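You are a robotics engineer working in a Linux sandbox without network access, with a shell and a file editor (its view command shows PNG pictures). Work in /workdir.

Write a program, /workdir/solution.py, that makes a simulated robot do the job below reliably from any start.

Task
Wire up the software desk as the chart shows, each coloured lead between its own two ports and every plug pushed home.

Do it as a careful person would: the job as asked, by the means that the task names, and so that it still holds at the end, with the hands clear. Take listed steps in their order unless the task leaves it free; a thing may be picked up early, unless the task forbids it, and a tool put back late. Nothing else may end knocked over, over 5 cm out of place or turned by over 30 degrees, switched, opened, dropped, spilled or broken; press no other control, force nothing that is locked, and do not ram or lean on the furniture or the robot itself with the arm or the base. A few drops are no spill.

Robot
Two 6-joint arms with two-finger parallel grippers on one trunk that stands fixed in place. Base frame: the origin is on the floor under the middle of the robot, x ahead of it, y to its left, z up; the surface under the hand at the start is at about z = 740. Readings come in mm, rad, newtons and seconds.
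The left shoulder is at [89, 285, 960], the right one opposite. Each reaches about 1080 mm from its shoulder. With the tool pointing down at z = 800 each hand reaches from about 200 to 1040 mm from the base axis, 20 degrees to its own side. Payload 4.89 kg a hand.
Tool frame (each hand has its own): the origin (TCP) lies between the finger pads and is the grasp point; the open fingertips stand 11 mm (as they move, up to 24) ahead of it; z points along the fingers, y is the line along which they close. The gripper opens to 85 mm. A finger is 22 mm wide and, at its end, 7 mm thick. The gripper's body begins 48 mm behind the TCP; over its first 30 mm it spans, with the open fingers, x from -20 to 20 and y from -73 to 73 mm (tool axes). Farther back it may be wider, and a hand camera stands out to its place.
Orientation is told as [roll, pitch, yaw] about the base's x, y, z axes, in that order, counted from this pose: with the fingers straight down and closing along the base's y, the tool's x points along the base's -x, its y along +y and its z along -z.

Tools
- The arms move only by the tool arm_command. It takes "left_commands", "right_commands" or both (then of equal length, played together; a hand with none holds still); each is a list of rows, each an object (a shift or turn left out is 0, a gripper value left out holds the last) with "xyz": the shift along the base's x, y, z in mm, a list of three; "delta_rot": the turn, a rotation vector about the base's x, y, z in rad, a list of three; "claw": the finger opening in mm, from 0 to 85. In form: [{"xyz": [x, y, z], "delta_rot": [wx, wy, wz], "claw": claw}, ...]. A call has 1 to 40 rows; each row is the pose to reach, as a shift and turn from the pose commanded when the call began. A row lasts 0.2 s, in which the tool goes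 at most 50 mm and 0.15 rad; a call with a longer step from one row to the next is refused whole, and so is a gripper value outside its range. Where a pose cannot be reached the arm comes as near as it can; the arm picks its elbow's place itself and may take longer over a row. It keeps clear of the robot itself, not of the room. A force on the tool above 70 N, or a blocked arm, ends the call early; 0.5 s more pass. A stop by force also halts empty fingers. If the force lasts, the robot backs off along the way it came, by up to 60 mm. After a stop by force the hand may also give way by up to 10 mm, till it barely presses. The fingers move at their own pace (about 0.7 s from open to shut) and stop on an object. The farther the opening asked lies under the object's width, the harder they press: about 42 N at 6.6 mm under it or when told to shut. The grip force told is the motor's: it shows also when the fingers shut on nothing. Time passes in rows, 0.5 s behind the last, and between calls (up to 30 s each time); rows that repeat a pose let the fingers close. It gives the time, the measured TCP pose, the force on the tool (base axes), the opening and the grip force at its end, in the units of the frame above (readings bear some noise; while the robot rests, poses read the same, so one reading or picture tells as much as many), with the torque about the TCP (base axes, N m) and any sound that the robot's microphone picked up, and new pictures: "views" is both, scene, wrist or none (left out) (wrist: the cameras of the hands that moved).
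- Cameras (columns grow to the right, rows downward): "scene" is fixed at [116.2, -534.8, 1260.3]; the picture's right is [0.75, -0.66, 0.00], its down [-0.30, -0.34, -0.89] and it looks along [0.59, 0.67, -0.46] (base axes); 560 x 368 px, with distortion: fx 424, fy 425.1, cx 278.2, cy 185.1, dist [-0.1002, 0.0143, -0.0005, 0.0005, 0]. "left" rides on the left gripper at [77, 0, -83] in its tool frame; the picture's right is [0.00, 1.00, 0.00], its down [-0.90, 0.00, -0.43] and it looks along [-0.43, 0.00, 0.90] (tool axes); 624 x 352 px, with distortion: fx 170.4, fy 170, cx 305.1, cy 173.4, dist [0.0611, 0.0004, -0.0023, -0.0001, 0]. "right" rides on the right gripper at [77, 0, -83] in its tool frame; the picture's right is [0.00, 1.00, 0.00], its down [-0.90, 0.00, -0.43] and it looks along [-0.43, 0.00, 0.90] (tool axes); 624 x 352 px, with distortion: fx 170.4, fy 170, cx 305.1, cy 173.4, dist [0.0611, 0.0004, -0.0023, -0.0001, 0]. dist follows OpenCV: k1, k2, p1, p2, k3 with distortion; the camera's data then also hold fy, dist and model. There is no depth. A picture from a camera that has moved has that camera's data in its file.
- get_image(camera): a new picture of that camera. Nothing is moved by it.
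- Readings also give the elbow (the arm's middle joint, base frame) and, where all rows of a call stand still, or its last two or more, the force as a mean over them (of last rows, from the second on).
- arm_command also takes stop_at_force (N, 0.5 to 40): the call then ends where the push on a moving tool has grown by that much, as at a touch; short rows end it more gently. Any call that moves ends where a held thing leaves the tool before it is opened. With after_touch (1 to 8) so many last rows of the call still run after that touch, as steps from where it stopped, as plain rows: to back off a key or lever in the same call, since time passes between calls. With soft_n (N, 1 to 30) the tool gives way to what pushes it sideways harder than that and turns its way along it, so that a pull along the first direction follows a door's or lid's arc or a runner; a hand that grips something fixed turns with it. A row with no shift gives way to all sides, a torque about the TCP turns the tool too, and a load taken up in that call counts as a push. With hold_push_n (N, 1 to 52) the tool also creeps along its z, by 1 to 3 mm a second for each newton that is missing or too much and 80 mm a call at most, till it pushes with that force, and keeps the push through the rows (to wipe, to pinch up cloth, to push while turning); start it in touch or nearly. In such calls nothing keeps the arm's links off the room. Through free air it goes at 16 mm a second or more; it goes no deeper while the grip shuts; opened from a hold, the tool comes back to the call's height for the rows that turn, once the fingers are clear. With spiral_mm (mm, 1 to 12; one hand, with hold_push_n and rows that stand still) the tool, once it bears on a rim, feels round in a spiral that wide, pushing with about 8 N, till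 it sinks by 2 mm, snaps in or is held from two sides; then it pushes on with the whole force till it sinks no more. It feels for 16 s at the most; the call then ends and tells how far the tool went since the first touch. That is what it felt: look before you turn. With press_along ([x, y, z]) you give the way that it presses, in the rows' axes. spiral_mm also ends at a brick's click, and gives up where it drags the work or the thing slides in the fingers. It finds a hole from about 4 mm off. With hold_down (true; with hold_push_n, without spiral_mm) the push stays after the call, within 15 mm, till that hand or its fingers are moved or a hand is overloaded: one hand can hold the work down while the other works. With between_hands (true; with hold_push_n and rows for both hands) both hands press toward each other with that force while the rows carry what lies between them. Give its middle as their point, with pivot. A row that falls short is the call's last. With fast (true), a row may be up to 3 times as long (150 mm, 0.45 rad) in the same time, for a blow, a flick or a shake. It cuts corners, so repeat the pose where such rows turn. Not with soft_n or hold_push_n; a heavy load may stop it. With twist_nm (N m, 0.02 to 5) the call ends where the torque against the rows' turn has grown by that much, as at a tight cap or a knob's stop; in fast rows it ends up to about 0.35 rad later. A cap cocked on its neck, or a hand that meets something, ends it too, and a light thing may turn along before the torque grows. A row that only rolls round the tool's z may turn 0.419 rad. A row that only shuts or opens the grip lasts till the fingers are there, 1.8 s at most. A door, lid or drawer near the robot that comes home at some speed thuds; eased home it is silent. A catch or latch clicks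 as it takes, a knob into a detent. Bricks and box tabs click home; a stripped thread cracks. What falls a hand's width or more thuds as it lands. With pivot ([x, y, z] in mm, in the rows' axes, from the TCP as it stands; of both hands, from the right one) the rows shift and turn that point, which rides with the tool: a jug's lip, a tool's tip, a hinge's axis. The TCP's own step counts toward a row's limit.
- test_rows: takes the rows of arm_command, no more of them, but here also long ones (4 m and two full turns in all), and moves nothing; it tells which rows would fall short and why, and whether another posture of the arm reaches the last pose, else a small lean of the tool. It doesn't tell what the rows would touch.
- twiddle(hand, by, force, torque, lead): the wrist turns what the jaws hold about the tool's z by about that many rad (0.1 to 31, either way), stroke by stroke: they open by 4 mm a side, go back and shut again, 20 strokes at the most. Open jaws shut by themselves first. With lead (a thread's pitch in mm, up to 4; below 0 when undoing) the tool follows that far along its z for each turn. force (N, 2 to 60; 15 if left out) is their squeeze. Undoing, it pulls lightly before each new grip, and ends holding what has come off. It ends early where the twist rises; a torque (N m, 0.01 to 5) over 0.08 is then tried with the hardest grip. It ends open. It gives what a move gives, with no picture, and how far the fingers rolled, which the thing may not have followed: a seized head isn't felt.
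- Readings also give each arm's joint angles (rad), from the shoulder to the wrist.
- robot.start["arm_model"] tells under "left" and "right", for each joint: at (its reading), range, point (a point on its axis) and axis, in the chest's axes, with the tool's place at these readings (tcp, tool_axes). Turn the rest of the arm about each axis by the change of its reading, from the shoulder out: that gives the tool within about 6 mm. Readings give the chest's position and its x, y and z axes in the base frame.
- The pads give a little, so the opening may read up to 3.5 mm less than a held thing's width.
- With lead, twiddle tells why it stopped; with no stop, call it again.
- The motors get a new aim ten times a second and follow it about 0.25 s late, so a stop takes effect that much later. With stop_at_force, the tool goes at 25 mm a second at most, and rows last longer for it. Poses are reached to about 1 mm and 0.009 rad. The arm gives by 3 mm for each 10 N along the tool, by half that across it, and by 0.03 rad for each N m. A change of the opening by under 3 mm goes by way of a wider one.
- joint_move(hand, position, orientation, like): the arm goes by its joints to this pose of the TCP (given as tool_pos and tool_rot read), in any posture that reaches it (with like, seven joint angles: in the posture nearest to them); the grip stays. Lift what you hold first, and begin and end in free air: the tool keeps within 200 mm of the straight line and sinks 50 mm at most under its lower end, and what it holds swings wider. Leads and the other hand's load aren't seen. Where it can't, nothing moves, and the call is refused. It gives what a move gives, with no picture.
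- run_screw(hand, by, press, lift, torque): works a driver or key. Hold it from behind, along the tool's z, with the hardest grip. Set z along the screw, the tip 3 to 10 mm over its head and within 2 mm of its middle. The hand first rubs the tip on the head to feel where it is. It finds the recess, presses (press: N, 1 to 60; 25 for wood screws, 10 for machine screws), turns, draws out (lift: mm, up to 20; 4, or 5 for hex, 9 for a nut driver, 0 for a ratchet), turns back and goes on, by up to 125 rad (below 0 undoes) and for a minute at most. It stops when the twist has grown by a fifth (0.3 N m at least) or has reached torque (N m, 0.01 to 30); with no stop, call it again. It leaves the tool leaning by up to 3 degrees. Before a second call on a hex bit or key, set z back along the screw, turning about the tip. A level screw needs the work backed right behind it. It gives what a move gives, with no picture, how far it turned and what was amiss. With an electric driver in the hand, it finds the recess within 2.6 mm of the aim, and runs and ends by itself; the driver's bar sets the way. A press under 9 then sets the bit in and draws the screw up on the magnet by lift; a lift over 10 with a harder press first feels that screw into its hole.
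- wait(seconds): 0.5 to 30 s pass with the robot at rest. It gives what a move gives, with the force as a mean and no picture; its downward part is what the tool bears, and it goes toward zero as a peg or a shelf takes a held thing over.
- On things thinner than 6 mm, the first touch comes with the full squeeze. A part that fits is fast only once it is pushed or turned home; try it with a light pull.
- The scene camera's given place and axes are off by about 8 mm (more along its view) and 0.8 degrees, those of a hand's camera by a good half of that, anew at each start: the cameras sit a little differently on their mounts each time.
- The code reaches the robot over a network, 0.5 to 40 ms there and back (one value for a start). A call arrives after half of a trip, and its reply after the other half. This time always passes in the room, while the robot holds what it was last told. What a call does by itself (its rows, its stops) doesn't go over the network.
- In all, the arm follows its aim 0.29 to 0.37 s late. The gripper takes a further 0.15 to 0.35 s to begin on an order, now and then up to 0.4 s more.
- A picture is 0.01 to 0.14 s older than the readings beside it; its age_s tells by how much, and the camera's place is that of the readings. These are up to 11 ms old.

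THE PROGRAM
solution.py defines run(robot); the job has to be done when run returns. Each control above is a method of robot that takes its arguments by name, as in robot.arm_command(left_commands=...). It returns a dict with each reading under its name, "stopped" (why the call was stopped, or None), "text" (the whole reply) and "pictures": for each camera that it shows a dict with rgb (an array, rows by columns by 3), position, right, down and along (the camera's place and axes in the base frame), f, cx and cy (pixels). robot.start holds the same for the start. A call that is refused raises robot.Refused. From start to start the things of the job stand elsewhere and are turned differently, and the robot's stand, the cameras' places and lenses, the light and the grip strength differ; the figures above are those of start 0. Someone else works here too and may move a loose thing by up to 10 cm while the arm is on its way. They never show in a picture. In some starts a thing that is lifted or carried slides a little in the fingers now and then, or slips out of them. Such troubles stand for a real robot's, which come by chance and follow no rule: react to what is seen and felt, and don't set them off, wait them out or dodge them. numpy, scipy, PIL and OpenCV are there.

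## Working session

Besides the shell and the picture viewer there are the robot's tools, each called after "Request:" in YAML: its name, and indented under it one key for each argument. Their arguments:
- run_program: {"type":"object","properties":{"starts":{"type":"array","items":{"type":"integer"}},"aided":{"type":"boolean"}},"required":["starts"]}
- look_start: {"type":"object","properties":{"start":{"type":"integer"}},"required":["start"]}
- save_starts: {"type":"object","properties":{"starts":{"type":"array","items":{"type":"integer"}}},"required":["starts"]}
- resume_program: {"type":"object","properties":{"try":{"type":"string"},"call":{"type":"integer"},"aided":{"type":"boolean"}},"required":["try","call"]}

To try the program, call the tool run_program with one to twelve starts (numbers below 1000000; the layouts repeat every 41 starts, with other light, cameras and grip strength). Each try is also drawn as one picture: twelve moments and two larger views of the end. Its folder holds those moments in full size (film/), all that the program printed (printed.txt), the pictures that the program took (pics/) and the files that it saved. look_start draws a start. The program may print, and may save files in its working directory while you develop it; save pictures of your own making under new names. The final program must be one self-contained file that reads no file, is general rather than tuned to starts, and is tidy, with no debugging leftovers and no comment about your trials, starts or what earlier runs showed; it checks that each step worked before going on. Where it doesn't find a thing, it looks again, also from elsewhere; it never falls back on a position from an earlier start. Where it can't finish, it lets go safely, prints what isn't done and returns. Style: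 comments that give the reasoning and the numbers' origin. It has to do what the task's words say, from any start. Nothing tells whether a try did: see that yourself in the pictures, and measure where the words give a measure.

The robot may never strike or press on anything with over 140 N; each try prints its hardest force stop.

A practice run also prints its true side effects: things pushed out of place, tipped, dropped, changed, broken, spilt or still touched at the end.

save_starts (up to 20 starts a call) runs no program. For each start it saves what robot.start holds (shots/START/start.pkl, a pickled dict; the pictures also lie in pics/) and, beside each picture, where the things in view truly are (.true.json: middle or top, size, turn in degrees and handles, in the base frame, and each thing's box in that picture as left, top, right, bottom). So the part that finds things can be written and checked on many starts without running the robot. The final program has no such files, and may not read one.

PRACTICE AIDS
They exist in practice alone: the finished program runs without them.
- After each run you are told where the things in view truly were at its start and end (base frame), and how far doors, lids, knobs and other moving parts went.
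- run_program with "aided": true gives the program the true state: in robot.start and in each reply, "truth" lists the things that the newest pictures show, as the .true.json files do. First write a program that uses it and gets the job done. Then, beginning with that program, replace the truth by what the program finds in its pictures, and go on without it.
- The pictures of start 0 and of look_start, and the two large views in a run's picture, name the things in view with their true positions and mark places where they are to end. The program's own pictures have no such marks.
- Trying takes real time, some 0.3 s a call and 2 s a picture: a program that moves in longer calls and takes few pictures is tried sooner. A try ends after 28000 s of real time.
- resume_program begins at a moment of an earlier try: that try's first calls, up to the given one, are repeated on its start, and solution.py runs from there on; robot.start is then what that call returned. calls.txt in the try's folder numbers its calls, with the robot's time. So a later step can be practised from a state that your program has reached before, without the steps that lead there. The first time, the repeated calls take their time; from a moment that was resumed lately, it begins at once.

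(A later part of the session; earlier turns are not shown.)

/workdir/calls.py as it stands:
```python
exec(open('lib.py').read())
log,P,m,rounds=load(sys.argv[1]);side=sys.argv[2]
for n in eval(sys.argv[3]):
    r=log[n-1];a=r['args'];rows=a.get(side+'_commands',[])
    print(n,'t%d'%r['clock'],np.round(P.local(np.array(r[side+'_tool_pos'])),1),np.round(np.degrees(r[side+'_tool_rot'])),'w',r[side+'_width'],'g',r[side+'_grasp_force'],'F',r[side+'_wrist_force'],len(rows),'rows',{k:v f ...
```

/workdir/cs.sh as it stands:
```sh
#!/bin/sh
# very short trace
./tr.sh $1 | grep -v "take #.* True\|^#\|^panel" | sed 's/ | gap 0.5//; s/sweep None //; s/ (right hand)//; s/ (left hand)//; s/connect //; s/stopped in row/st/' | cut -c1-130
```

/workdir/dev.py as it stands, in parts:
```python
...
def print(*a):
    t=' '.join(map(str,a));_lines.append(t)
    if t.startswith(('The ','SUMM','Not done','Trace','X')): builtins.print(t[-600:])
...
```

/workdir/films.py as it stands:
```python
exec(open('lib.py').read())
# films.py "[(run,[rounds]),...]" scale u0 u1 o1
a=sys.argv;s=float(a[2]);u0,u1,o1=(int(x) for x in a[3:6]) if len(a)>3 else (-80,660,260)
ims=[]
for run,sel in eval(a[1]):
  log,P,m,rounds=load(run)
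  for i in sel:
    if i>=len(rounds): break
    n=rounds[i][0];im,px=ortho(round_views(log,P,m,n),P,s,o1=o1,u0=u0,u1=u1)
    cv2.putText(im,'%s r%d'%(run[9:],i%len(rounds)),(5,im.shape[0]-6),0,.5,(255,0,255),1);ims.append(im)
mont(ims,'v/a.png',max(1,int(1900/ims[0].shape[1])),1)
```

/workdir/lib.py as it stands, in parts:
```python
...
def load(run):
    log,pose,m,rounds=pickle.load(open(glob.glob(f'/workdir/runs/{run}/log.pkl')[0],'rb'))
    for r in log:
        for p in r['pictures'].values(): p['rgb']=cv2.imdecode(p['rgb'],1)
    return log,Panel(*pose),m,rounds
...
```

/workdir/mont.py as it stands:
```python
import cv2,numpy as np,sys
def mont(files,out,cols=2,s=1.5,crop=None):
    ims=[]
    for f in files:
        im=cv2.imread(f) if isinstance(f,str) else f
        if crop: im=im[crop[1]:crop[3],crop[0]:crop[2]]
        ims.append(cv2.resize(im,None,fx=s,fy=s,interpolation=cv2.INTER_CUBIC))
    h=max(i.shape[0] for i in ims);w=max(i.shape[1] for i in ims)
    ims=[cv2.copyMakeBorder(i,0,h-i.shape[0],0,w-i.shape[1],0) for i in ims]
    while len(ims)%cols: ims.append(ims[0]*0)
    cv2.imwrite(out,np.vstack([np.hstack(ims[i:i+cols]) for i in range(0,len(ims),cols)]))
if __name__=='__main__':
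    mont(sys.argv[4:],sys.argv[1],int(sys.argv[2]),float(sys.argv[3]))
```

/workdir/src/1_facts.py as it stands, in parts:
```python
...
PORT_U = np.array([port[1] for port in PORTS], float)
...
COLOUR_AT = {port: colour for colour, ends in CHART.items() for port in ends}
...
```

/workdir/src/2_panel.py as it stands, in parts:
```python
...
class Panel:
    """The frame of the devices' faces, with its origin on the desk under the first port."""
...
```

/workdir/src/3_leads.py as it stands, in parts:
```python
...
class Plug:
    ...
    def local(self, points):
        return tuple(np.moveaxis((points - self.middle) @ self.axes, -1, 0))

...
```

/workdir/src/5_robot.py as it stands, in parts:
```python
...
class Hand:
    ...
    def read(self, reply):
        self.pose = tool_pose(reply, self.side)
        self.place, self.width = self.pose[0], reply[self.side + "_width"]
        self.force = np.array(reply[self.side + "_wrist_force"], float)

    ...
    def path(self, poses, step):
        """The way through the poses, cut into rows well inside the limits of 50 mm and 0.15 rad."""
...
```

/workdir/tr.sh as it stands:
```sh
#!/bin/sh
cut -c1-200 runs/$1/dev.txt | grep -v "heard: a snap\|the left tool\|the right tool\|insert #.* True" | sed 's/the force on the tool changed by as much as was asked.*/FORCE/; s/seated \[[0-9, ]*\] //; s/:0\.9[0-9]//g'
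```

View /workdir/v/a.png

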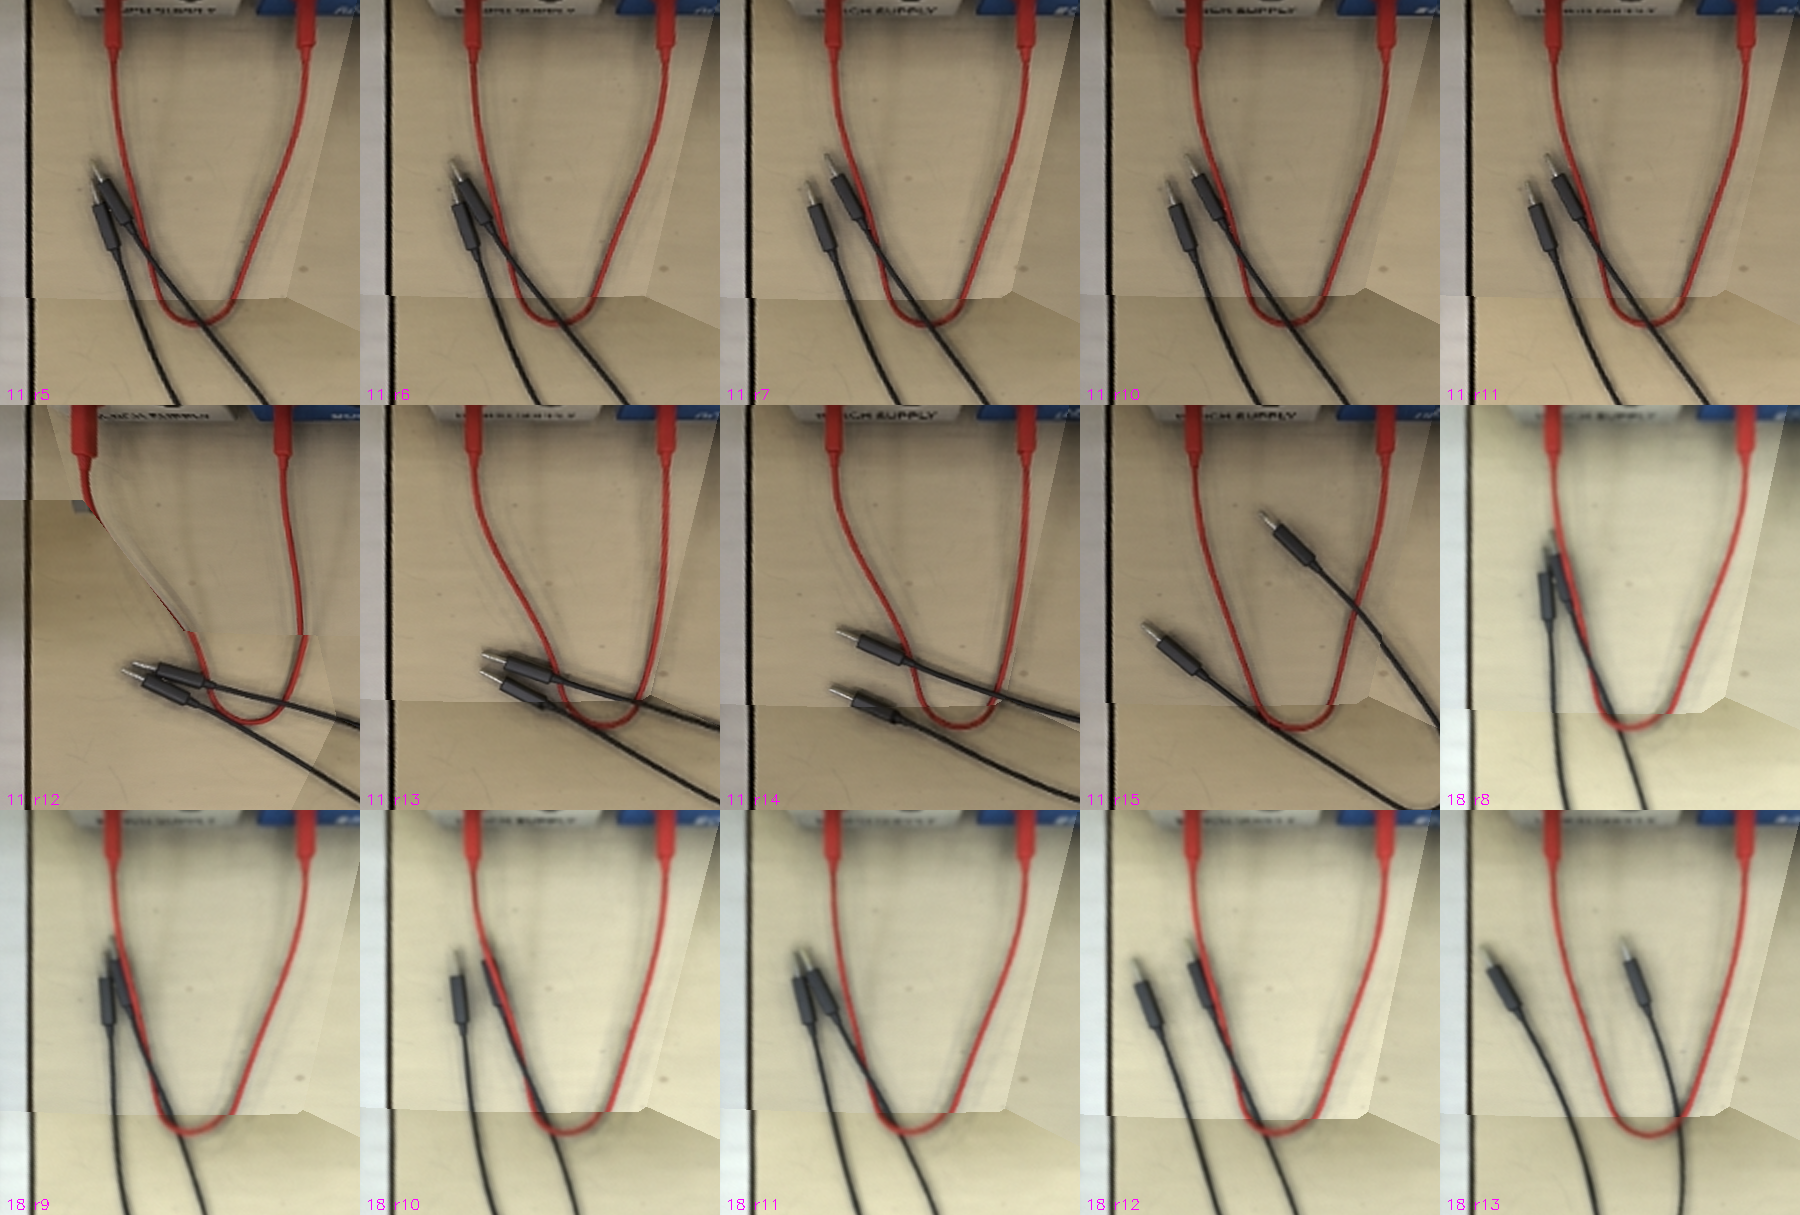

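```bash
cd /workdir && cat > t18.py <<'EOF'
exec(open('lib.py').read())
import os
rows=[]
for d in sorted(glob.glob('runs/%s'%sys.argv[1])):
    run=os.path.basename(d);log,pose,m,rounds=pickle.load(open(d+'/log.pkl','rb'));P=Panel(*pose)
    for i,r in enumerate(log):
        a=r['args']
        if a.get('spiral_mm')==4:
            side='left' if 'left_commands' in a else 'right';q=log[i-1];tcp=np.array(q[side+'_tool_pos'])
            ts=[t for t in q['truth'] if 'plug' in t['name']]
            if not ts: continue
            t=min(ts,key=lambda t:np.linalg.norm(np.array(t['centre'])-tcp+[0,0,20]))
            if np.linalg.norm(np.array(t['centre'])-tcp+[0,0,20])>25: continue
            u,o,h=P.local(np.array(t['centre']));k=abs(PORT_U-u).argmin()
            if COLOUR_AT[k] not in t['name']: continue
            ok='snap' in r['text']
            rows.append((run[4:],r['n'],k,ok,u-PORT_U[k],h-32,90-t['tilt'],t.get('turn',t.get('yaw')),r['clock']-q['clock']))
            last=t
print(last)
for r in rows:
    if not r[3] or abs(r[6])>4 or r[8]>8 or abs(r[5])>1.5: print('%s #%d p%d %s du %.1f dh %.1f tilt %.0f turn %s t %.0f'%r)
a=np.array([r[4:7] for r in rows if r[3]]);print(len(a),np.percentile(a,[2,50,98],axis=0).round(1))
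EOF
python t18.py "017_*"
```

```text
{'name': 'black banana plug', 'centre': [750.0, 142.0, 772.0], 'size': [10.0, 10.0, 49.0], 'yaw': -90.0, 'tilt': 90, 'foot_top_z': [767.0, 777.0]}
start11 #275 p3 False du 0.3 dh 0.6 tilt 4 turn -90.0 t 4
start12 #33 p0 True du -0.1 dh -0.1 tilt 0 turn -90.0 t 8
start12 #190 p6 True du -0.1 dh -2.1 tilt -11 turn -90.0 t 6
start17 #191 p8 True du 0.8 dh 0.0 tilt 0 turn -90.0 t 11
start18 #248 p3 False du -0.2 dh -0.3 tilt 2 turn -90.0 t 14
start3 #42 p3 True du -0.6 dh -0.1 tilt -3 turn -90.0 t 18
start4 #47 p3 True du 0.4 dh 0.8 tilt 0 turn -90.0 t 10
117 [[-0.9 -1.2 -2.7]
 [-0.  -0.1  0. ]
 [ 0.8  1.   1. ]]
```

```bash
cd /workdir && python - <<'EOF'
exec(open('lib.py').read())
for run,rng,name in [('017_start11',list(range(269,280))+list(range(294,301)),'black'),('017_start18',list(range(241,254)),'black'),('017_start3',range(40,44),'black'),('017_start4',range(45,49),'black'),('017_start12',range(188,192),'green')]:
    log,pose,m,rounds=pickle.load(open(f'runs/{run}/log.pkl','rb'));P=Panel(*pose)
    for n in rng:
        r=log[n-1];side='left' if 'left_commands' in r['args'] else 'right';tcp=np.array(r[side+'_tool_pos'])
        ts=[t for t in r['truth'] if 'plug' in t['name'] and name in t['name']]
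        t=min(ts,key=lambda t:np.linalg.norm(np.array(t['centre'])-tcp+[0,0,20]))
        print(run,n,np.round(P.local(tcp),1),round(np.degrees(r[side+'_tool_rot'][1]),1),'plug',np.round(P.local(np.array(t['centre'])),1),t['yaw'],t['tilt'],t['size'],t['foot_top_z'],'PUSH' if 'spiral_mm' in r['args'] else '', re.findall(r'(?:heard|stopped|the \w+ tool went).*',r['text']))
EOF
```

```text
017_start11 269 [ 31.1 153.5  28.4] -9.7 plug [ 18.3 148.2   5.6] -24.0 86 [10.0, 10.0, 49.0] [739.0, 752.0]  []
017_start11 270 [ 39.3 158.2  83.4] -9.7 plug [ 26.3 152.2  60.6] -24.0 86 [10.0, 10.0, 49.0] [794.0, 807.0]  []
017_start11 271 [157.3  51.7  83.5] -9.9 plug [157.3  38.1  60.6] -90.0 86 [10.0, 10.0, 49.0] [794.0, 808.0]  []
017_start11 272 [157.3  40.5  55.4] -9.9 plug [157.3  27.1  32.6] -90.0 86 [10.0, 10.0, 49.0] [766.0, 780.0]  []
017_start11 273 [157.3  40.6  55.4] -9.9 plug [157.3  27.1  32.6] -90.0 86 [10.0, 10.0, 49.0] [766.0, 780.0]  []
017_start11 274 [158.4  40.4  55.5] -9.9 plug [158.3  26.1  32.6] -90.0 86 [10.0, 10.0, 49.0] [766.0, 780.0]  []
017_start11 275 [158.3  26.2  56.7] -8.7 plug [158.3  13.1  33.6] -90.0 85 [10.0, 10.0, 49.0] [767.0, 781.0] PUSH ['the left tool went since the first touch: [5.9, 0.3, 0.5]', 'stopped in row 3 (left hand): it sank and bears again, or is held from two sides; the commanded pose is now the measured one']
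017_start11 276 [157.9  40.7  55.7] -9.4 plug [157.3  27.1  32.6] -90.0 86 [10.0, 10.0, 49.0] [766.0, 780.0]  []
017_start11 277 [158.3  25.6  58.1] -6.1 plug [158.3  13.1  34.6] -90.0 83 [10.0, 10.0, 49.0] [766.0, 783.0] PUSH ['the left tool went since the first touch: [6.8, 0.0, 1.6]', 'stopped in row 3 (left hand): it sank and bears again, or is held from two sides; the commanded pose is now the measured one']
017_start11 278 [158.  41.  56.] -9.6 plug [158.3  27.1  32.6] -90.0 86 [10.0, 10.0, 49.0] [767.0, 780.0]  []
017_start11 279 [158.2  52.7  83.5] -9.7 plug [158.3  39.1  60.6] -90.0 86 [10.0, 10.0, 49.0] [794.0, 808.0]  []
017_start11 294 [159.   50.6  50.7] -27.4 plug [159.3  29.1  31.6] -90.0 91 [10.0, 10.0, 49.0] [766.0, 777.0]  []
017_start11 295 [157.9  50.   50.8] -27.4 plug [157.3  29.1  31.6] -90.0 91 [10.0, 10.0, 49.0] [766.0, 777.0]  []
017_start11 296 [158.2  27.6  52.5] -24.3 plug [158.3   8.1  32.6] -90.0 88 [10.0, 10.0, 49.0] [767.0, 778.0] PUSH ['the left tool went since the first touch: [7.0, -0.1, 1.7]', 'heard: snap', 'stopped in row 3 (left hand): it sank and bears again, or is held from two sides; the commanded pose is now the measured one']
017_start11 297 [158.2  27.7  52.6] -24.3 plug [158.3   8.1  31.6] -90.0 89 [10.0, 10.0, 49.0] [767.0, 778.0]  []
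017_start11 298 [158.7  45.2 155.5] -0.1 plug [158.3   8.1  31.6] -90.0 89 [10.0, 10.0, 49.0] [767.0, 778.0]  []
017_start11 299 [149.8 202.5 171.8] 0.0 plug [158.3   8.1  31.6] -90.0 89 [10.0, 10.0, 49.0] [767.0, 778.0]  []
017_start11 300 [ 38.5  34.  171.5] 0.0 plug [158.3   8.1  31.6] -90.0 89 [10.0, 10.0, 49.0] [767.0, 778.0]  []
017_start18 241 [  3.1 109.5  26.2] -9.9 plug [-1.1 98.3  4.7] -70.0 88 [10.0, 10.0, 49.0] [739.0, 751.0]  []
017_start18 242 [  4.7 117.9  79.5] -9.9 plug [  0.9 106.3  57.7] -70.0 88 [10.0, 10.0, 49.0] [793.0, 804.0]  []
017_start18 243 [158.7  53.9  82.4] -9.9 plug [158.9  41.2  60.7] -90.0 88 [10.0, 10.0, 49.0] [796.0, 807.0]  []
017_start18 244 [158.2  42.3  51.9] -9.9 plug [157.8  30.2  30.7] -90.0 88 [10.0, 10.0, 49.0] [765.0, 777.0]  []
017_start18 245 [157.7  42.8  52.8] -9.9 plug [157.8  31.2  31.7] -90.0 88 [10.0, 10.0, 49.0] [766.0, 778.0]  []
017_start18 246 [157.6  42.9  54.3] -9.9 plug [157.8  31.2  32.7] -90.0 88 [10.0, 10.0, 49.0] [767.0, 779.0]  []
017_start18 247 [158.1  42.2  53.2] -9.9 plug [157.8  30.2  31.7] -90.0 88 [10.0, 10.0, 49.0] [766.0, 778.0]  []
017_start18 248 [157.1  22.3  55.4] -6.6 plug [157.8  11.2  33.7] -91.0 85 [10.0, 10.0, 49.0] [767.0, 781.0] PUSH ['the left tool went since the first touch: [4.1, 0.9, 1.6]', 'stopped in row 3 (left hand): it sank and bears again, or is held from two sides; the commanded pose is now the measured one']
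017_start18 249 [158.7  42.4  53.4] -9.9 plug [158.8  30.2  31.7] -90.0 88 [10.0, 10.0, 49.0] [767.0, 778.0]  []
017_start18 250 [157.6  41.8  53.2] -9.8 plug [157.8  29.2  31.7] -90.0 88 [10.0, 10.0, 49.0] [766.0, 778.0]  []
017_start18 251 [157.9  20.5  55.3] -6.4 plug [157.8   9.2  33.7] -90.0 85 [10.0, 10.0, 49.0] [766.0, 781.0] PUSH ['the left tool went since the first touch: [6.2, -0.1, 1.6]', 'stopped in row 3 (left hand): it sank and bears again, or is held from two sides; the commanded pose is now the measured one']
017_start18 252 [157.9  41.9  53.5] -9.7 plug [157.8  30.2  31.7] -90.0 88 [10.0, 10.0, 49.0] [767.0, 778.0]  []
017_start18 253 [158.8  53.6  80.7] -10.1 plug [158.9  41.2  59.7] -90.0 88 [10.0, 10.0, 49.0] [794.0, 805.0]  []
017_start3 40 [157.8  45.4  54.4] -10.0 plug [157.4  29.7  32.9] -90.0 93 [10.0, 10.0, 49.0] [766.0, 779.0]  []
017_start3 41 [157.8  45.6  53.5] -10.0 plug [157.4  29.7  31.9] -90.0 93 [10.0, 10.0, 49.0] [765.0, 778.0]  []
017_start3 42 [159.4  21.7  54.7] -6.4 plug [158.4   7.7  31.9] -90.0 89 [10.0, 10.0, 49.0] [767.0, 778.0] PUSH ['the left tool went since the first touch: [8.2, -1.0, 2.1]', 'heard: snap', 'stopped in row 3 (left hand): it sank and bears again, or is held from two sides; the commanded pose is now the measured one']
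017_start3 43 [159.4  21.7  54.7] -6.4 plug [158.4   7.7  31.9] -90.0 89 [10.0, 10.0, 49.0] [767.0, 778.0]  []
017_start4 45 [159.5  56.   81.4] -10.1 plug [159.4  40.9  59.8] -90.0 89 [10.0, 10.0, 49.0] [794.0, 805.0]  []
017_start4 46 [158.2  44.2  54.6] -10.1 plug [158.4  29.9  32.8] -90.0 90 [10.0, 10.0, 49.0] [767.0, 778.0]  []
017_start4 47 [159.   21.   55.7] -7.2 plug [158.4   7.9  32.8] -90.0 87 [10.0, 10.0, 49.0] [766.0, 780.0] PUSH ['the left tool went since the first touch: [7.3, -0.7, 1.2]', 'heard: snap', 'stopped in row 3 (left hand): it sank and bears again, or is held from two sides; the commanded pose is now the measured one']
017_start4 48 [159.   20.7  55.2] -7.2 plug [158.4   7.9  31.8] -90.0 89 [10.0, 10.0, 49.0] [767.0, 778.0]  []
017_start12 188 [307.   54.   76.5] -19.8 plug [306.9  38.5  58.9] -90.0 101 [9.0, 9.0, 41.0] [791.0, 807.0]  []
017_start12 189 [307.9  42.2  48. ] -19.8 plug [307.9  26.5  29.9] -90.0 101 [9.0, 9.0, 41.0] [762.0, 778.0]  []
017_start12 190 [308.7  18.8  51.6] -10.9 plug [308.9   6.5  31.9] -90.0 92 [9.0, 9.0, 41.0] [766.0, 777.0] PUSH ['the right tool went since the first touch: [12.6, -0.1, 4.9]', 'heard: snap', 'stopped in row 3 (right hand): it sank and bears again, or is held from two sides; the commanded pose is now the measured one']
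017_start12 191 [308.7  18.9  51.6] -10.9 plug [308.9   6.5  31.9] -90.0 91 [9.0, 9.0, 41.0] [767.0, 777.0]  []
```

```bash
cd /workdir && ./cs.sh 017_start13; ./cs.sh 017_start15; python films.py "[('017_start13',range(0,13)),('017_start15',[0,2,4,6,8,9,10,11,12,13,14,15,16,17,18])]" 0.68 200 660 280
```

```text
  0 red left (121,96,5) yaw 1 back 19.5 tilt 10 sw 0 open 20 cost 0.5
  2 red left (163,91,5) yaw -40 back 19.5 tilt 10 sw 0 open 20 cost 0.5
  9 white right (416,132,3) yaw -31 back 16.5 tilt 10 sw 0 open 22 cost 1.9
  6 green right (240,49,4) yaw 0 back 16.5 tilt 15 sw 0 open 19 cost 1.2
  5 green left (197,48,4) yaw 14 back 16.5 tilt 15 sw 0 open 19 cost 1.2
  3 black left (38,89,5) yaw 0 back 19.5 tilt 10 sw 0 open 20 cost 0.5
  7 yellow right (511,54,5) yaw 8 back 19.5 tilt 15 sw 0 open 20 cost 1.1
  10 yellow right (550,45,4) yaw -26 back 19.5 tilt 10 sw 0 open 26 cost 1.1
  11 white right (519,90,6) yaw -36 back 16.5 tilt 10 sw 0 open 26 cost 1.6
  8 blue right (339,89,6) yaw -18 back 16.5 tilt 15 sw 0 open 24 cost 1.8
  1 black left (-16,74,5) yaw 33 back 28.5 tilt 15 sw 0 open 20 cost 11.1
  4 blue left (296,70,6) yaw 26 | gap 4.4 sweep [-1. 12.] back 16.5 tilt 10 sw 0 open 24 cost 10.6
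All twelve plugs are home.
SUMMARY seated 12 tries {} tows 0 pops 0 clock 750 real 1417 cpu 201
  1 black left (-16,114,5) yaw -27 back 19.5 tilt 10 sw 0 open 20 cost 0.5
  0 red left (115,96,5) yaw -3 back 19.5 tilt 10 sw 0 open 20 cost 0.5
  2 red left (157,94,5) yaw -30 back 19.5 tilt 10 sw 0 open 20 cost 0.5
  7 yellow right (563,58,5) yaw 31 back 19.5 tilt 15 sw 0 open 20 cost 1.1
  10 yellow right (587,37,4) yaw -25 back 19.5 tilt 10 sw 0 open 26 cost 1.3
  6 green right (241,71,4) yaw 26 back 16.5 tilt 15 sw 0 open 19 cost 1.2
  5 green right (183,91,4) yaw 35 back 16.5 tilt 15 sw 0 open 19 cost 1.2
  11 white right (463,159,4) yaw 10 back 28.5 tilt 10 sw 0 open 22 cost 7.6
The white plug for hub 2: it no longer lay where it was seen.
  TOW 3 (67,102,24) (59,182,31) None
  3 black left (88,94,5) yaw -18 back 19.5 tilt 10 sw 0 open 20 cost 2.2
     #153 st 8: FORCE
     #159 st 9: FORCE
     #165 st 10: FORCE
  PART 4 (327,87,24) None
  4 blue left (306,82,6) yaw 0 back 16.5 tilt 10 sw 0 open 24 cost 1.5
     #180 st 5: FORCE
The blue plug for tester SERVICE: its lead caught on the way.
  8 blue right (325,117,6) yaw -27 back 16.5 tilt 15 sw 0 open 24 cost 1.1
  TOW 11 (470,194,24) (548,178,31) None
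  11 white right (516,144,4) yaw 36 back 16.5 tilt 10 sw 0 open 26 cost 1.1
  4 blue left (285,115,9) yaw 22 DIP12| gap 4.4 sweep [12. -0.] back 19.5 tilt 15 sw 0 open 24 cost 15.2
  TOW 9 (498,196,24) (574,220,31) None
  9 white right (458,173,3) yaw 75 back 19.5 tilt 10 sw 0 open 22 cost 2.1
All twelve plugs are home.
SUMMARY seated 12 tries {3: 2, 4: 3, 9: 2, 11: 3} tows 4 pops 0 clock 1148 real 2002 cpu 392
```

View /workdir/v/a.png

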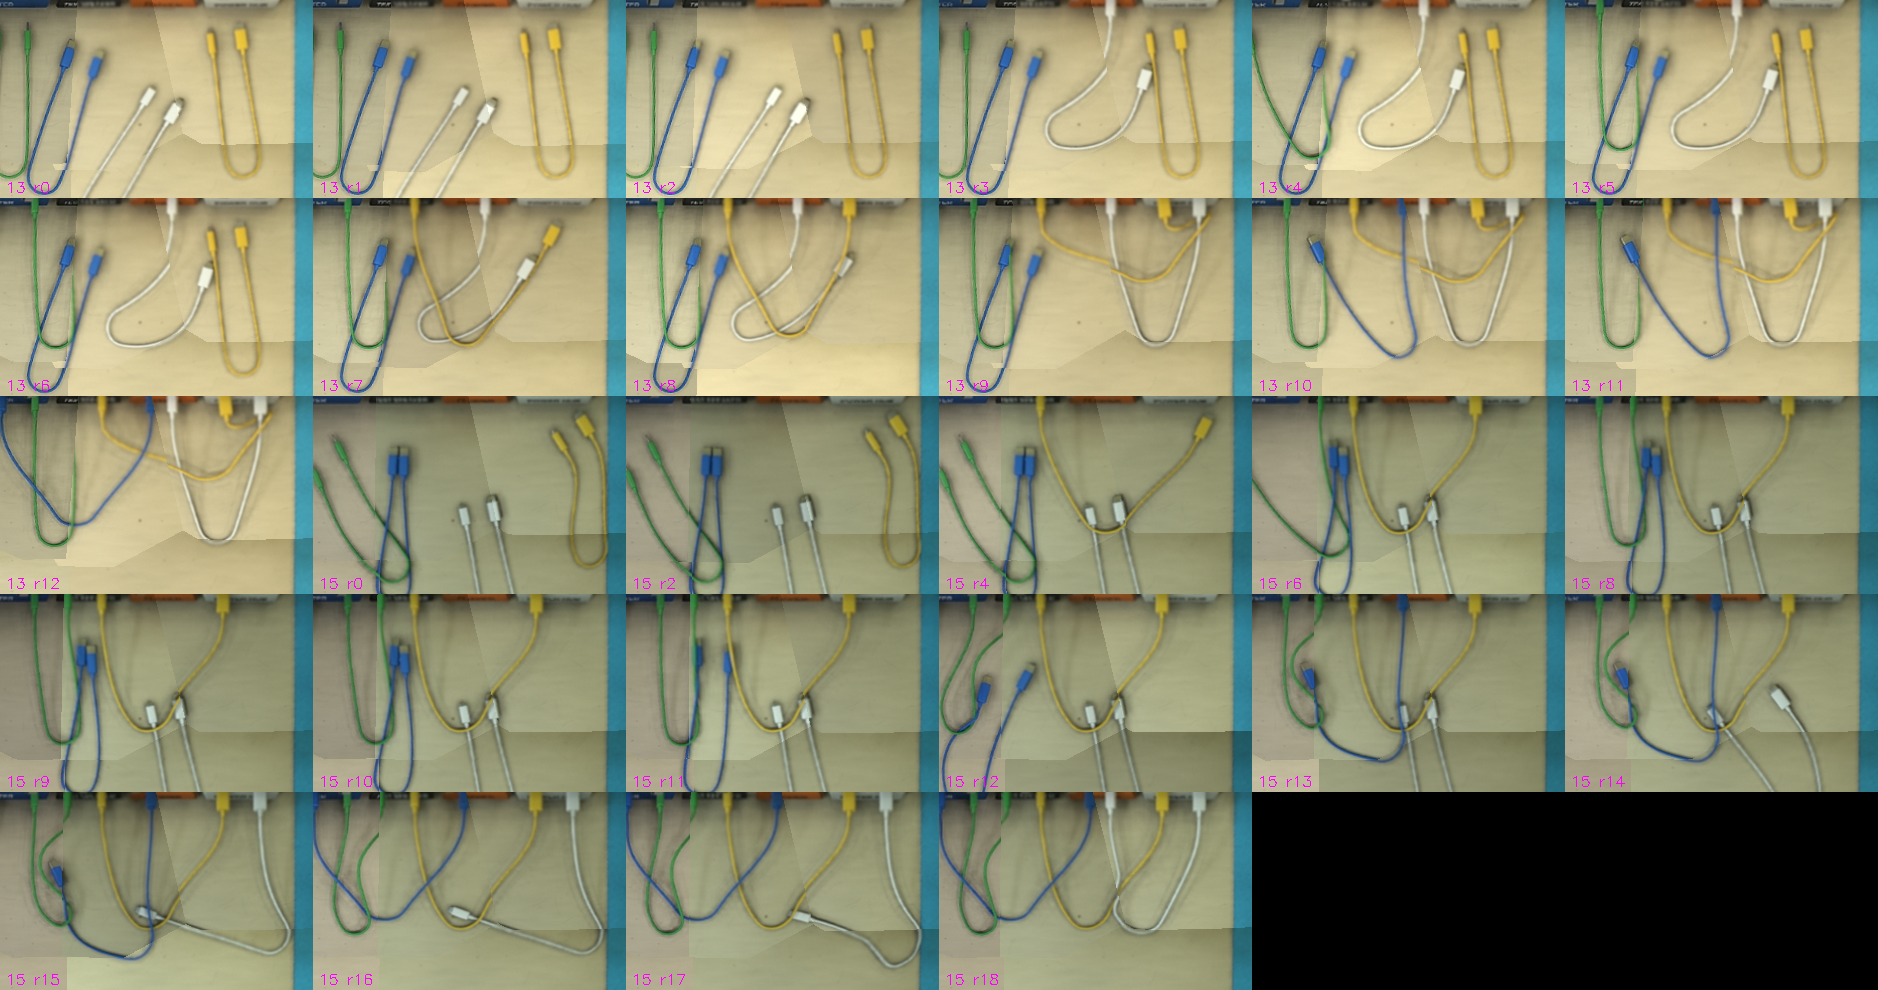

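```bash
cd /workdir && python t10.py "[('017_start13',8,[11]),('017_start13',10,[1,4]),('017_start15',7,[11]),('017_start10',2,[2]),('017_start10',9,[11]),('017_start10',10,[11]),('017_start18',4,[9]),('017_start15',15,[4]),('017_start11',7,[3])]"; python calls.py 017_start13 right "range(128,145)" | cut -c1-100
```

```text
017_start13 8 11 [519.  90.   6.] -36 fit 0.57 back 16.5 tilt 10 gap 0.5 0 26 None cost 1.6 0.1s
017_start13 10 1 [-16.  74.   5.] 34 fit 0.87 back 28.5 tilt 15 gap 0.5 0 20 None cost 11.1 0.7s
017_start13 10 4 [297.  70.   6.] 26 fit 0.91 back 19.5 tilt 10 gap 4.4 0 24 [-1. 17.  0.] cost 9.9 0.7s
017_start15 7 11 [463. 159.   4.] 10 fit 0.84 back 28.5 tilt 10 gap 0.5 0 22 None cost 7.6 0.5s
017_start10 2 2 [155.  98.   5.] -20 fit 0.87 back 19.5 tilt 10 gap 0.5 0 20 [ -6. -16.   0.] cost 7.3 0.4s
017_start10 9 11 [453. 119.   6.] 12 fit 0.82 back 28.5 tilt 10 gap 4.4 0 26 None cost 17.6 0.9s
017_start10 10 11 [453. 119.   4.] 12 fit 0.81 back 19.5 tilt 15 gap 0.5 0 22 None cost 11.3 0.3s
017_start18 4 9 [451. 101.   3.] 28 fit 0.84 back 16.5 tilt 10 gap 0.5 0 22 None cost 1.9 0.0s
017_start15 15 4 [285. 115.   9.] 22 fit 0.89 back 19.5 tilt 15 gap 4.4 0 24 [12. -0.  0.] cost 15.2 1.0s
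017_start11 7 3 [  6. 121.   5.] 29 fit 0.85 back 16.5 tilt 10 gap 0.5 0 16 [ 13. -25.   0.] cost 24.7 0.8s
128 t489 [542.2  61.9  74.9] [ -0. -10. -27.] w 25.8 g 0.0 F [0.3, -1.3, 0.1] 5 rows {'views': 'wris
129 t491 [545.6  56.6  39.1] [ -0. -10. -27.] w 25.8 g 0.1 F [-0.2, -0.7, -0.7] 9 rows {'stop_at_for
130 t493 [544.4  56.2  40.3] [  0. -10. -27.] w 25.8 g 0.1 F [0.4, 0.2, -0.2] 2 rows {'stop_at_force
131 t495 [545.7  53.8  27. ] [  0. -10. -27.] w 25.8 g 0.0 F [-0.4, 0.1, -0.2] 7 rows {'stop_at_forc
132 t496 [545.6  53.8  27.3] [  0. -10. -27.] w 16.0 g 39.7 F [0.0, -1.9, 1.5] 3 rows {} [0.0]  []
133 t500 [540.5  63.7  82.6] [  0. -10. -27.] w 16.0 g 39.7 F [-0.7, 0.2, -0.7] 5 rows {'stop_at_for
134 t502 [529.5  47.9  83.4] [  0. -10.  -0.] w 16.0 g 39.3 F [0.1, 0.4, -0.1] 6 rows {'stop_at_forc
135 t505 [529.9  35.6  55.3] [  0. -10.  -0.] w 16.0 g 39.6 F [-0.1, 0.2, 0.3] 3 rows {'stop_at_forc
136 t509 [529.7  21.9  56.7] [-1. -6. -0.] w 16.0 g 39.7 F [-1.6, 0.1, 0.1] 3 rows {'hold_push_n': 2
137 t510 [529.7  22.   56.7] [-1. -6. -0.] w 23.8 g 0.1 F [0.2, -0.3, 0.5] 3 rows {} [24.0]  []
138 t515 [529.3  25.  154.3] [ 0.  0. -0.] w 23.8 g 0.0 F [0.6, 0.9, 0.7] 8 rows {'stop_at_force': 5
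139 t518 [440.6 200.2 171.7] [-0.  0. -0.] w 23.8 g 0.0 F [0.1, 0.2, -0.6] 11 rows {'views': 'wrist'
140 t520 [369.9  72.8 173.7] [-0.  0. -0.] w 23.8 g 0.1 F [0.3, 0.3, 0.6] 7 rows {'views': 'wrist'} 
141 t522 [540.   36.6 172.2] [0. 0. 0.] w 23.8 g 0.0 F [-0.5, -0.4, -0.1] 6 rows {'views': 'wrist'} 
142 t539 [509.7 101.1 154.5] [  0. -10. -36.] w 25.7 g 0.0 F [0.4, -0.1, 0.7] 13 rows {} [26.0]  []
143 t540 [510.5 101.6  74.2] [  0. -10. -36.] w 25.7 g 0.1 F [1.0, 0.5, 0.2] 5 rows {'views': 'wrist
144 t543 [513.4  96.7  39.4] [ -0. -10. -33.] w 25.7 g 0.0 F [0.0, -0.2, -0.3] 9 rows {'stop_at_forc
```

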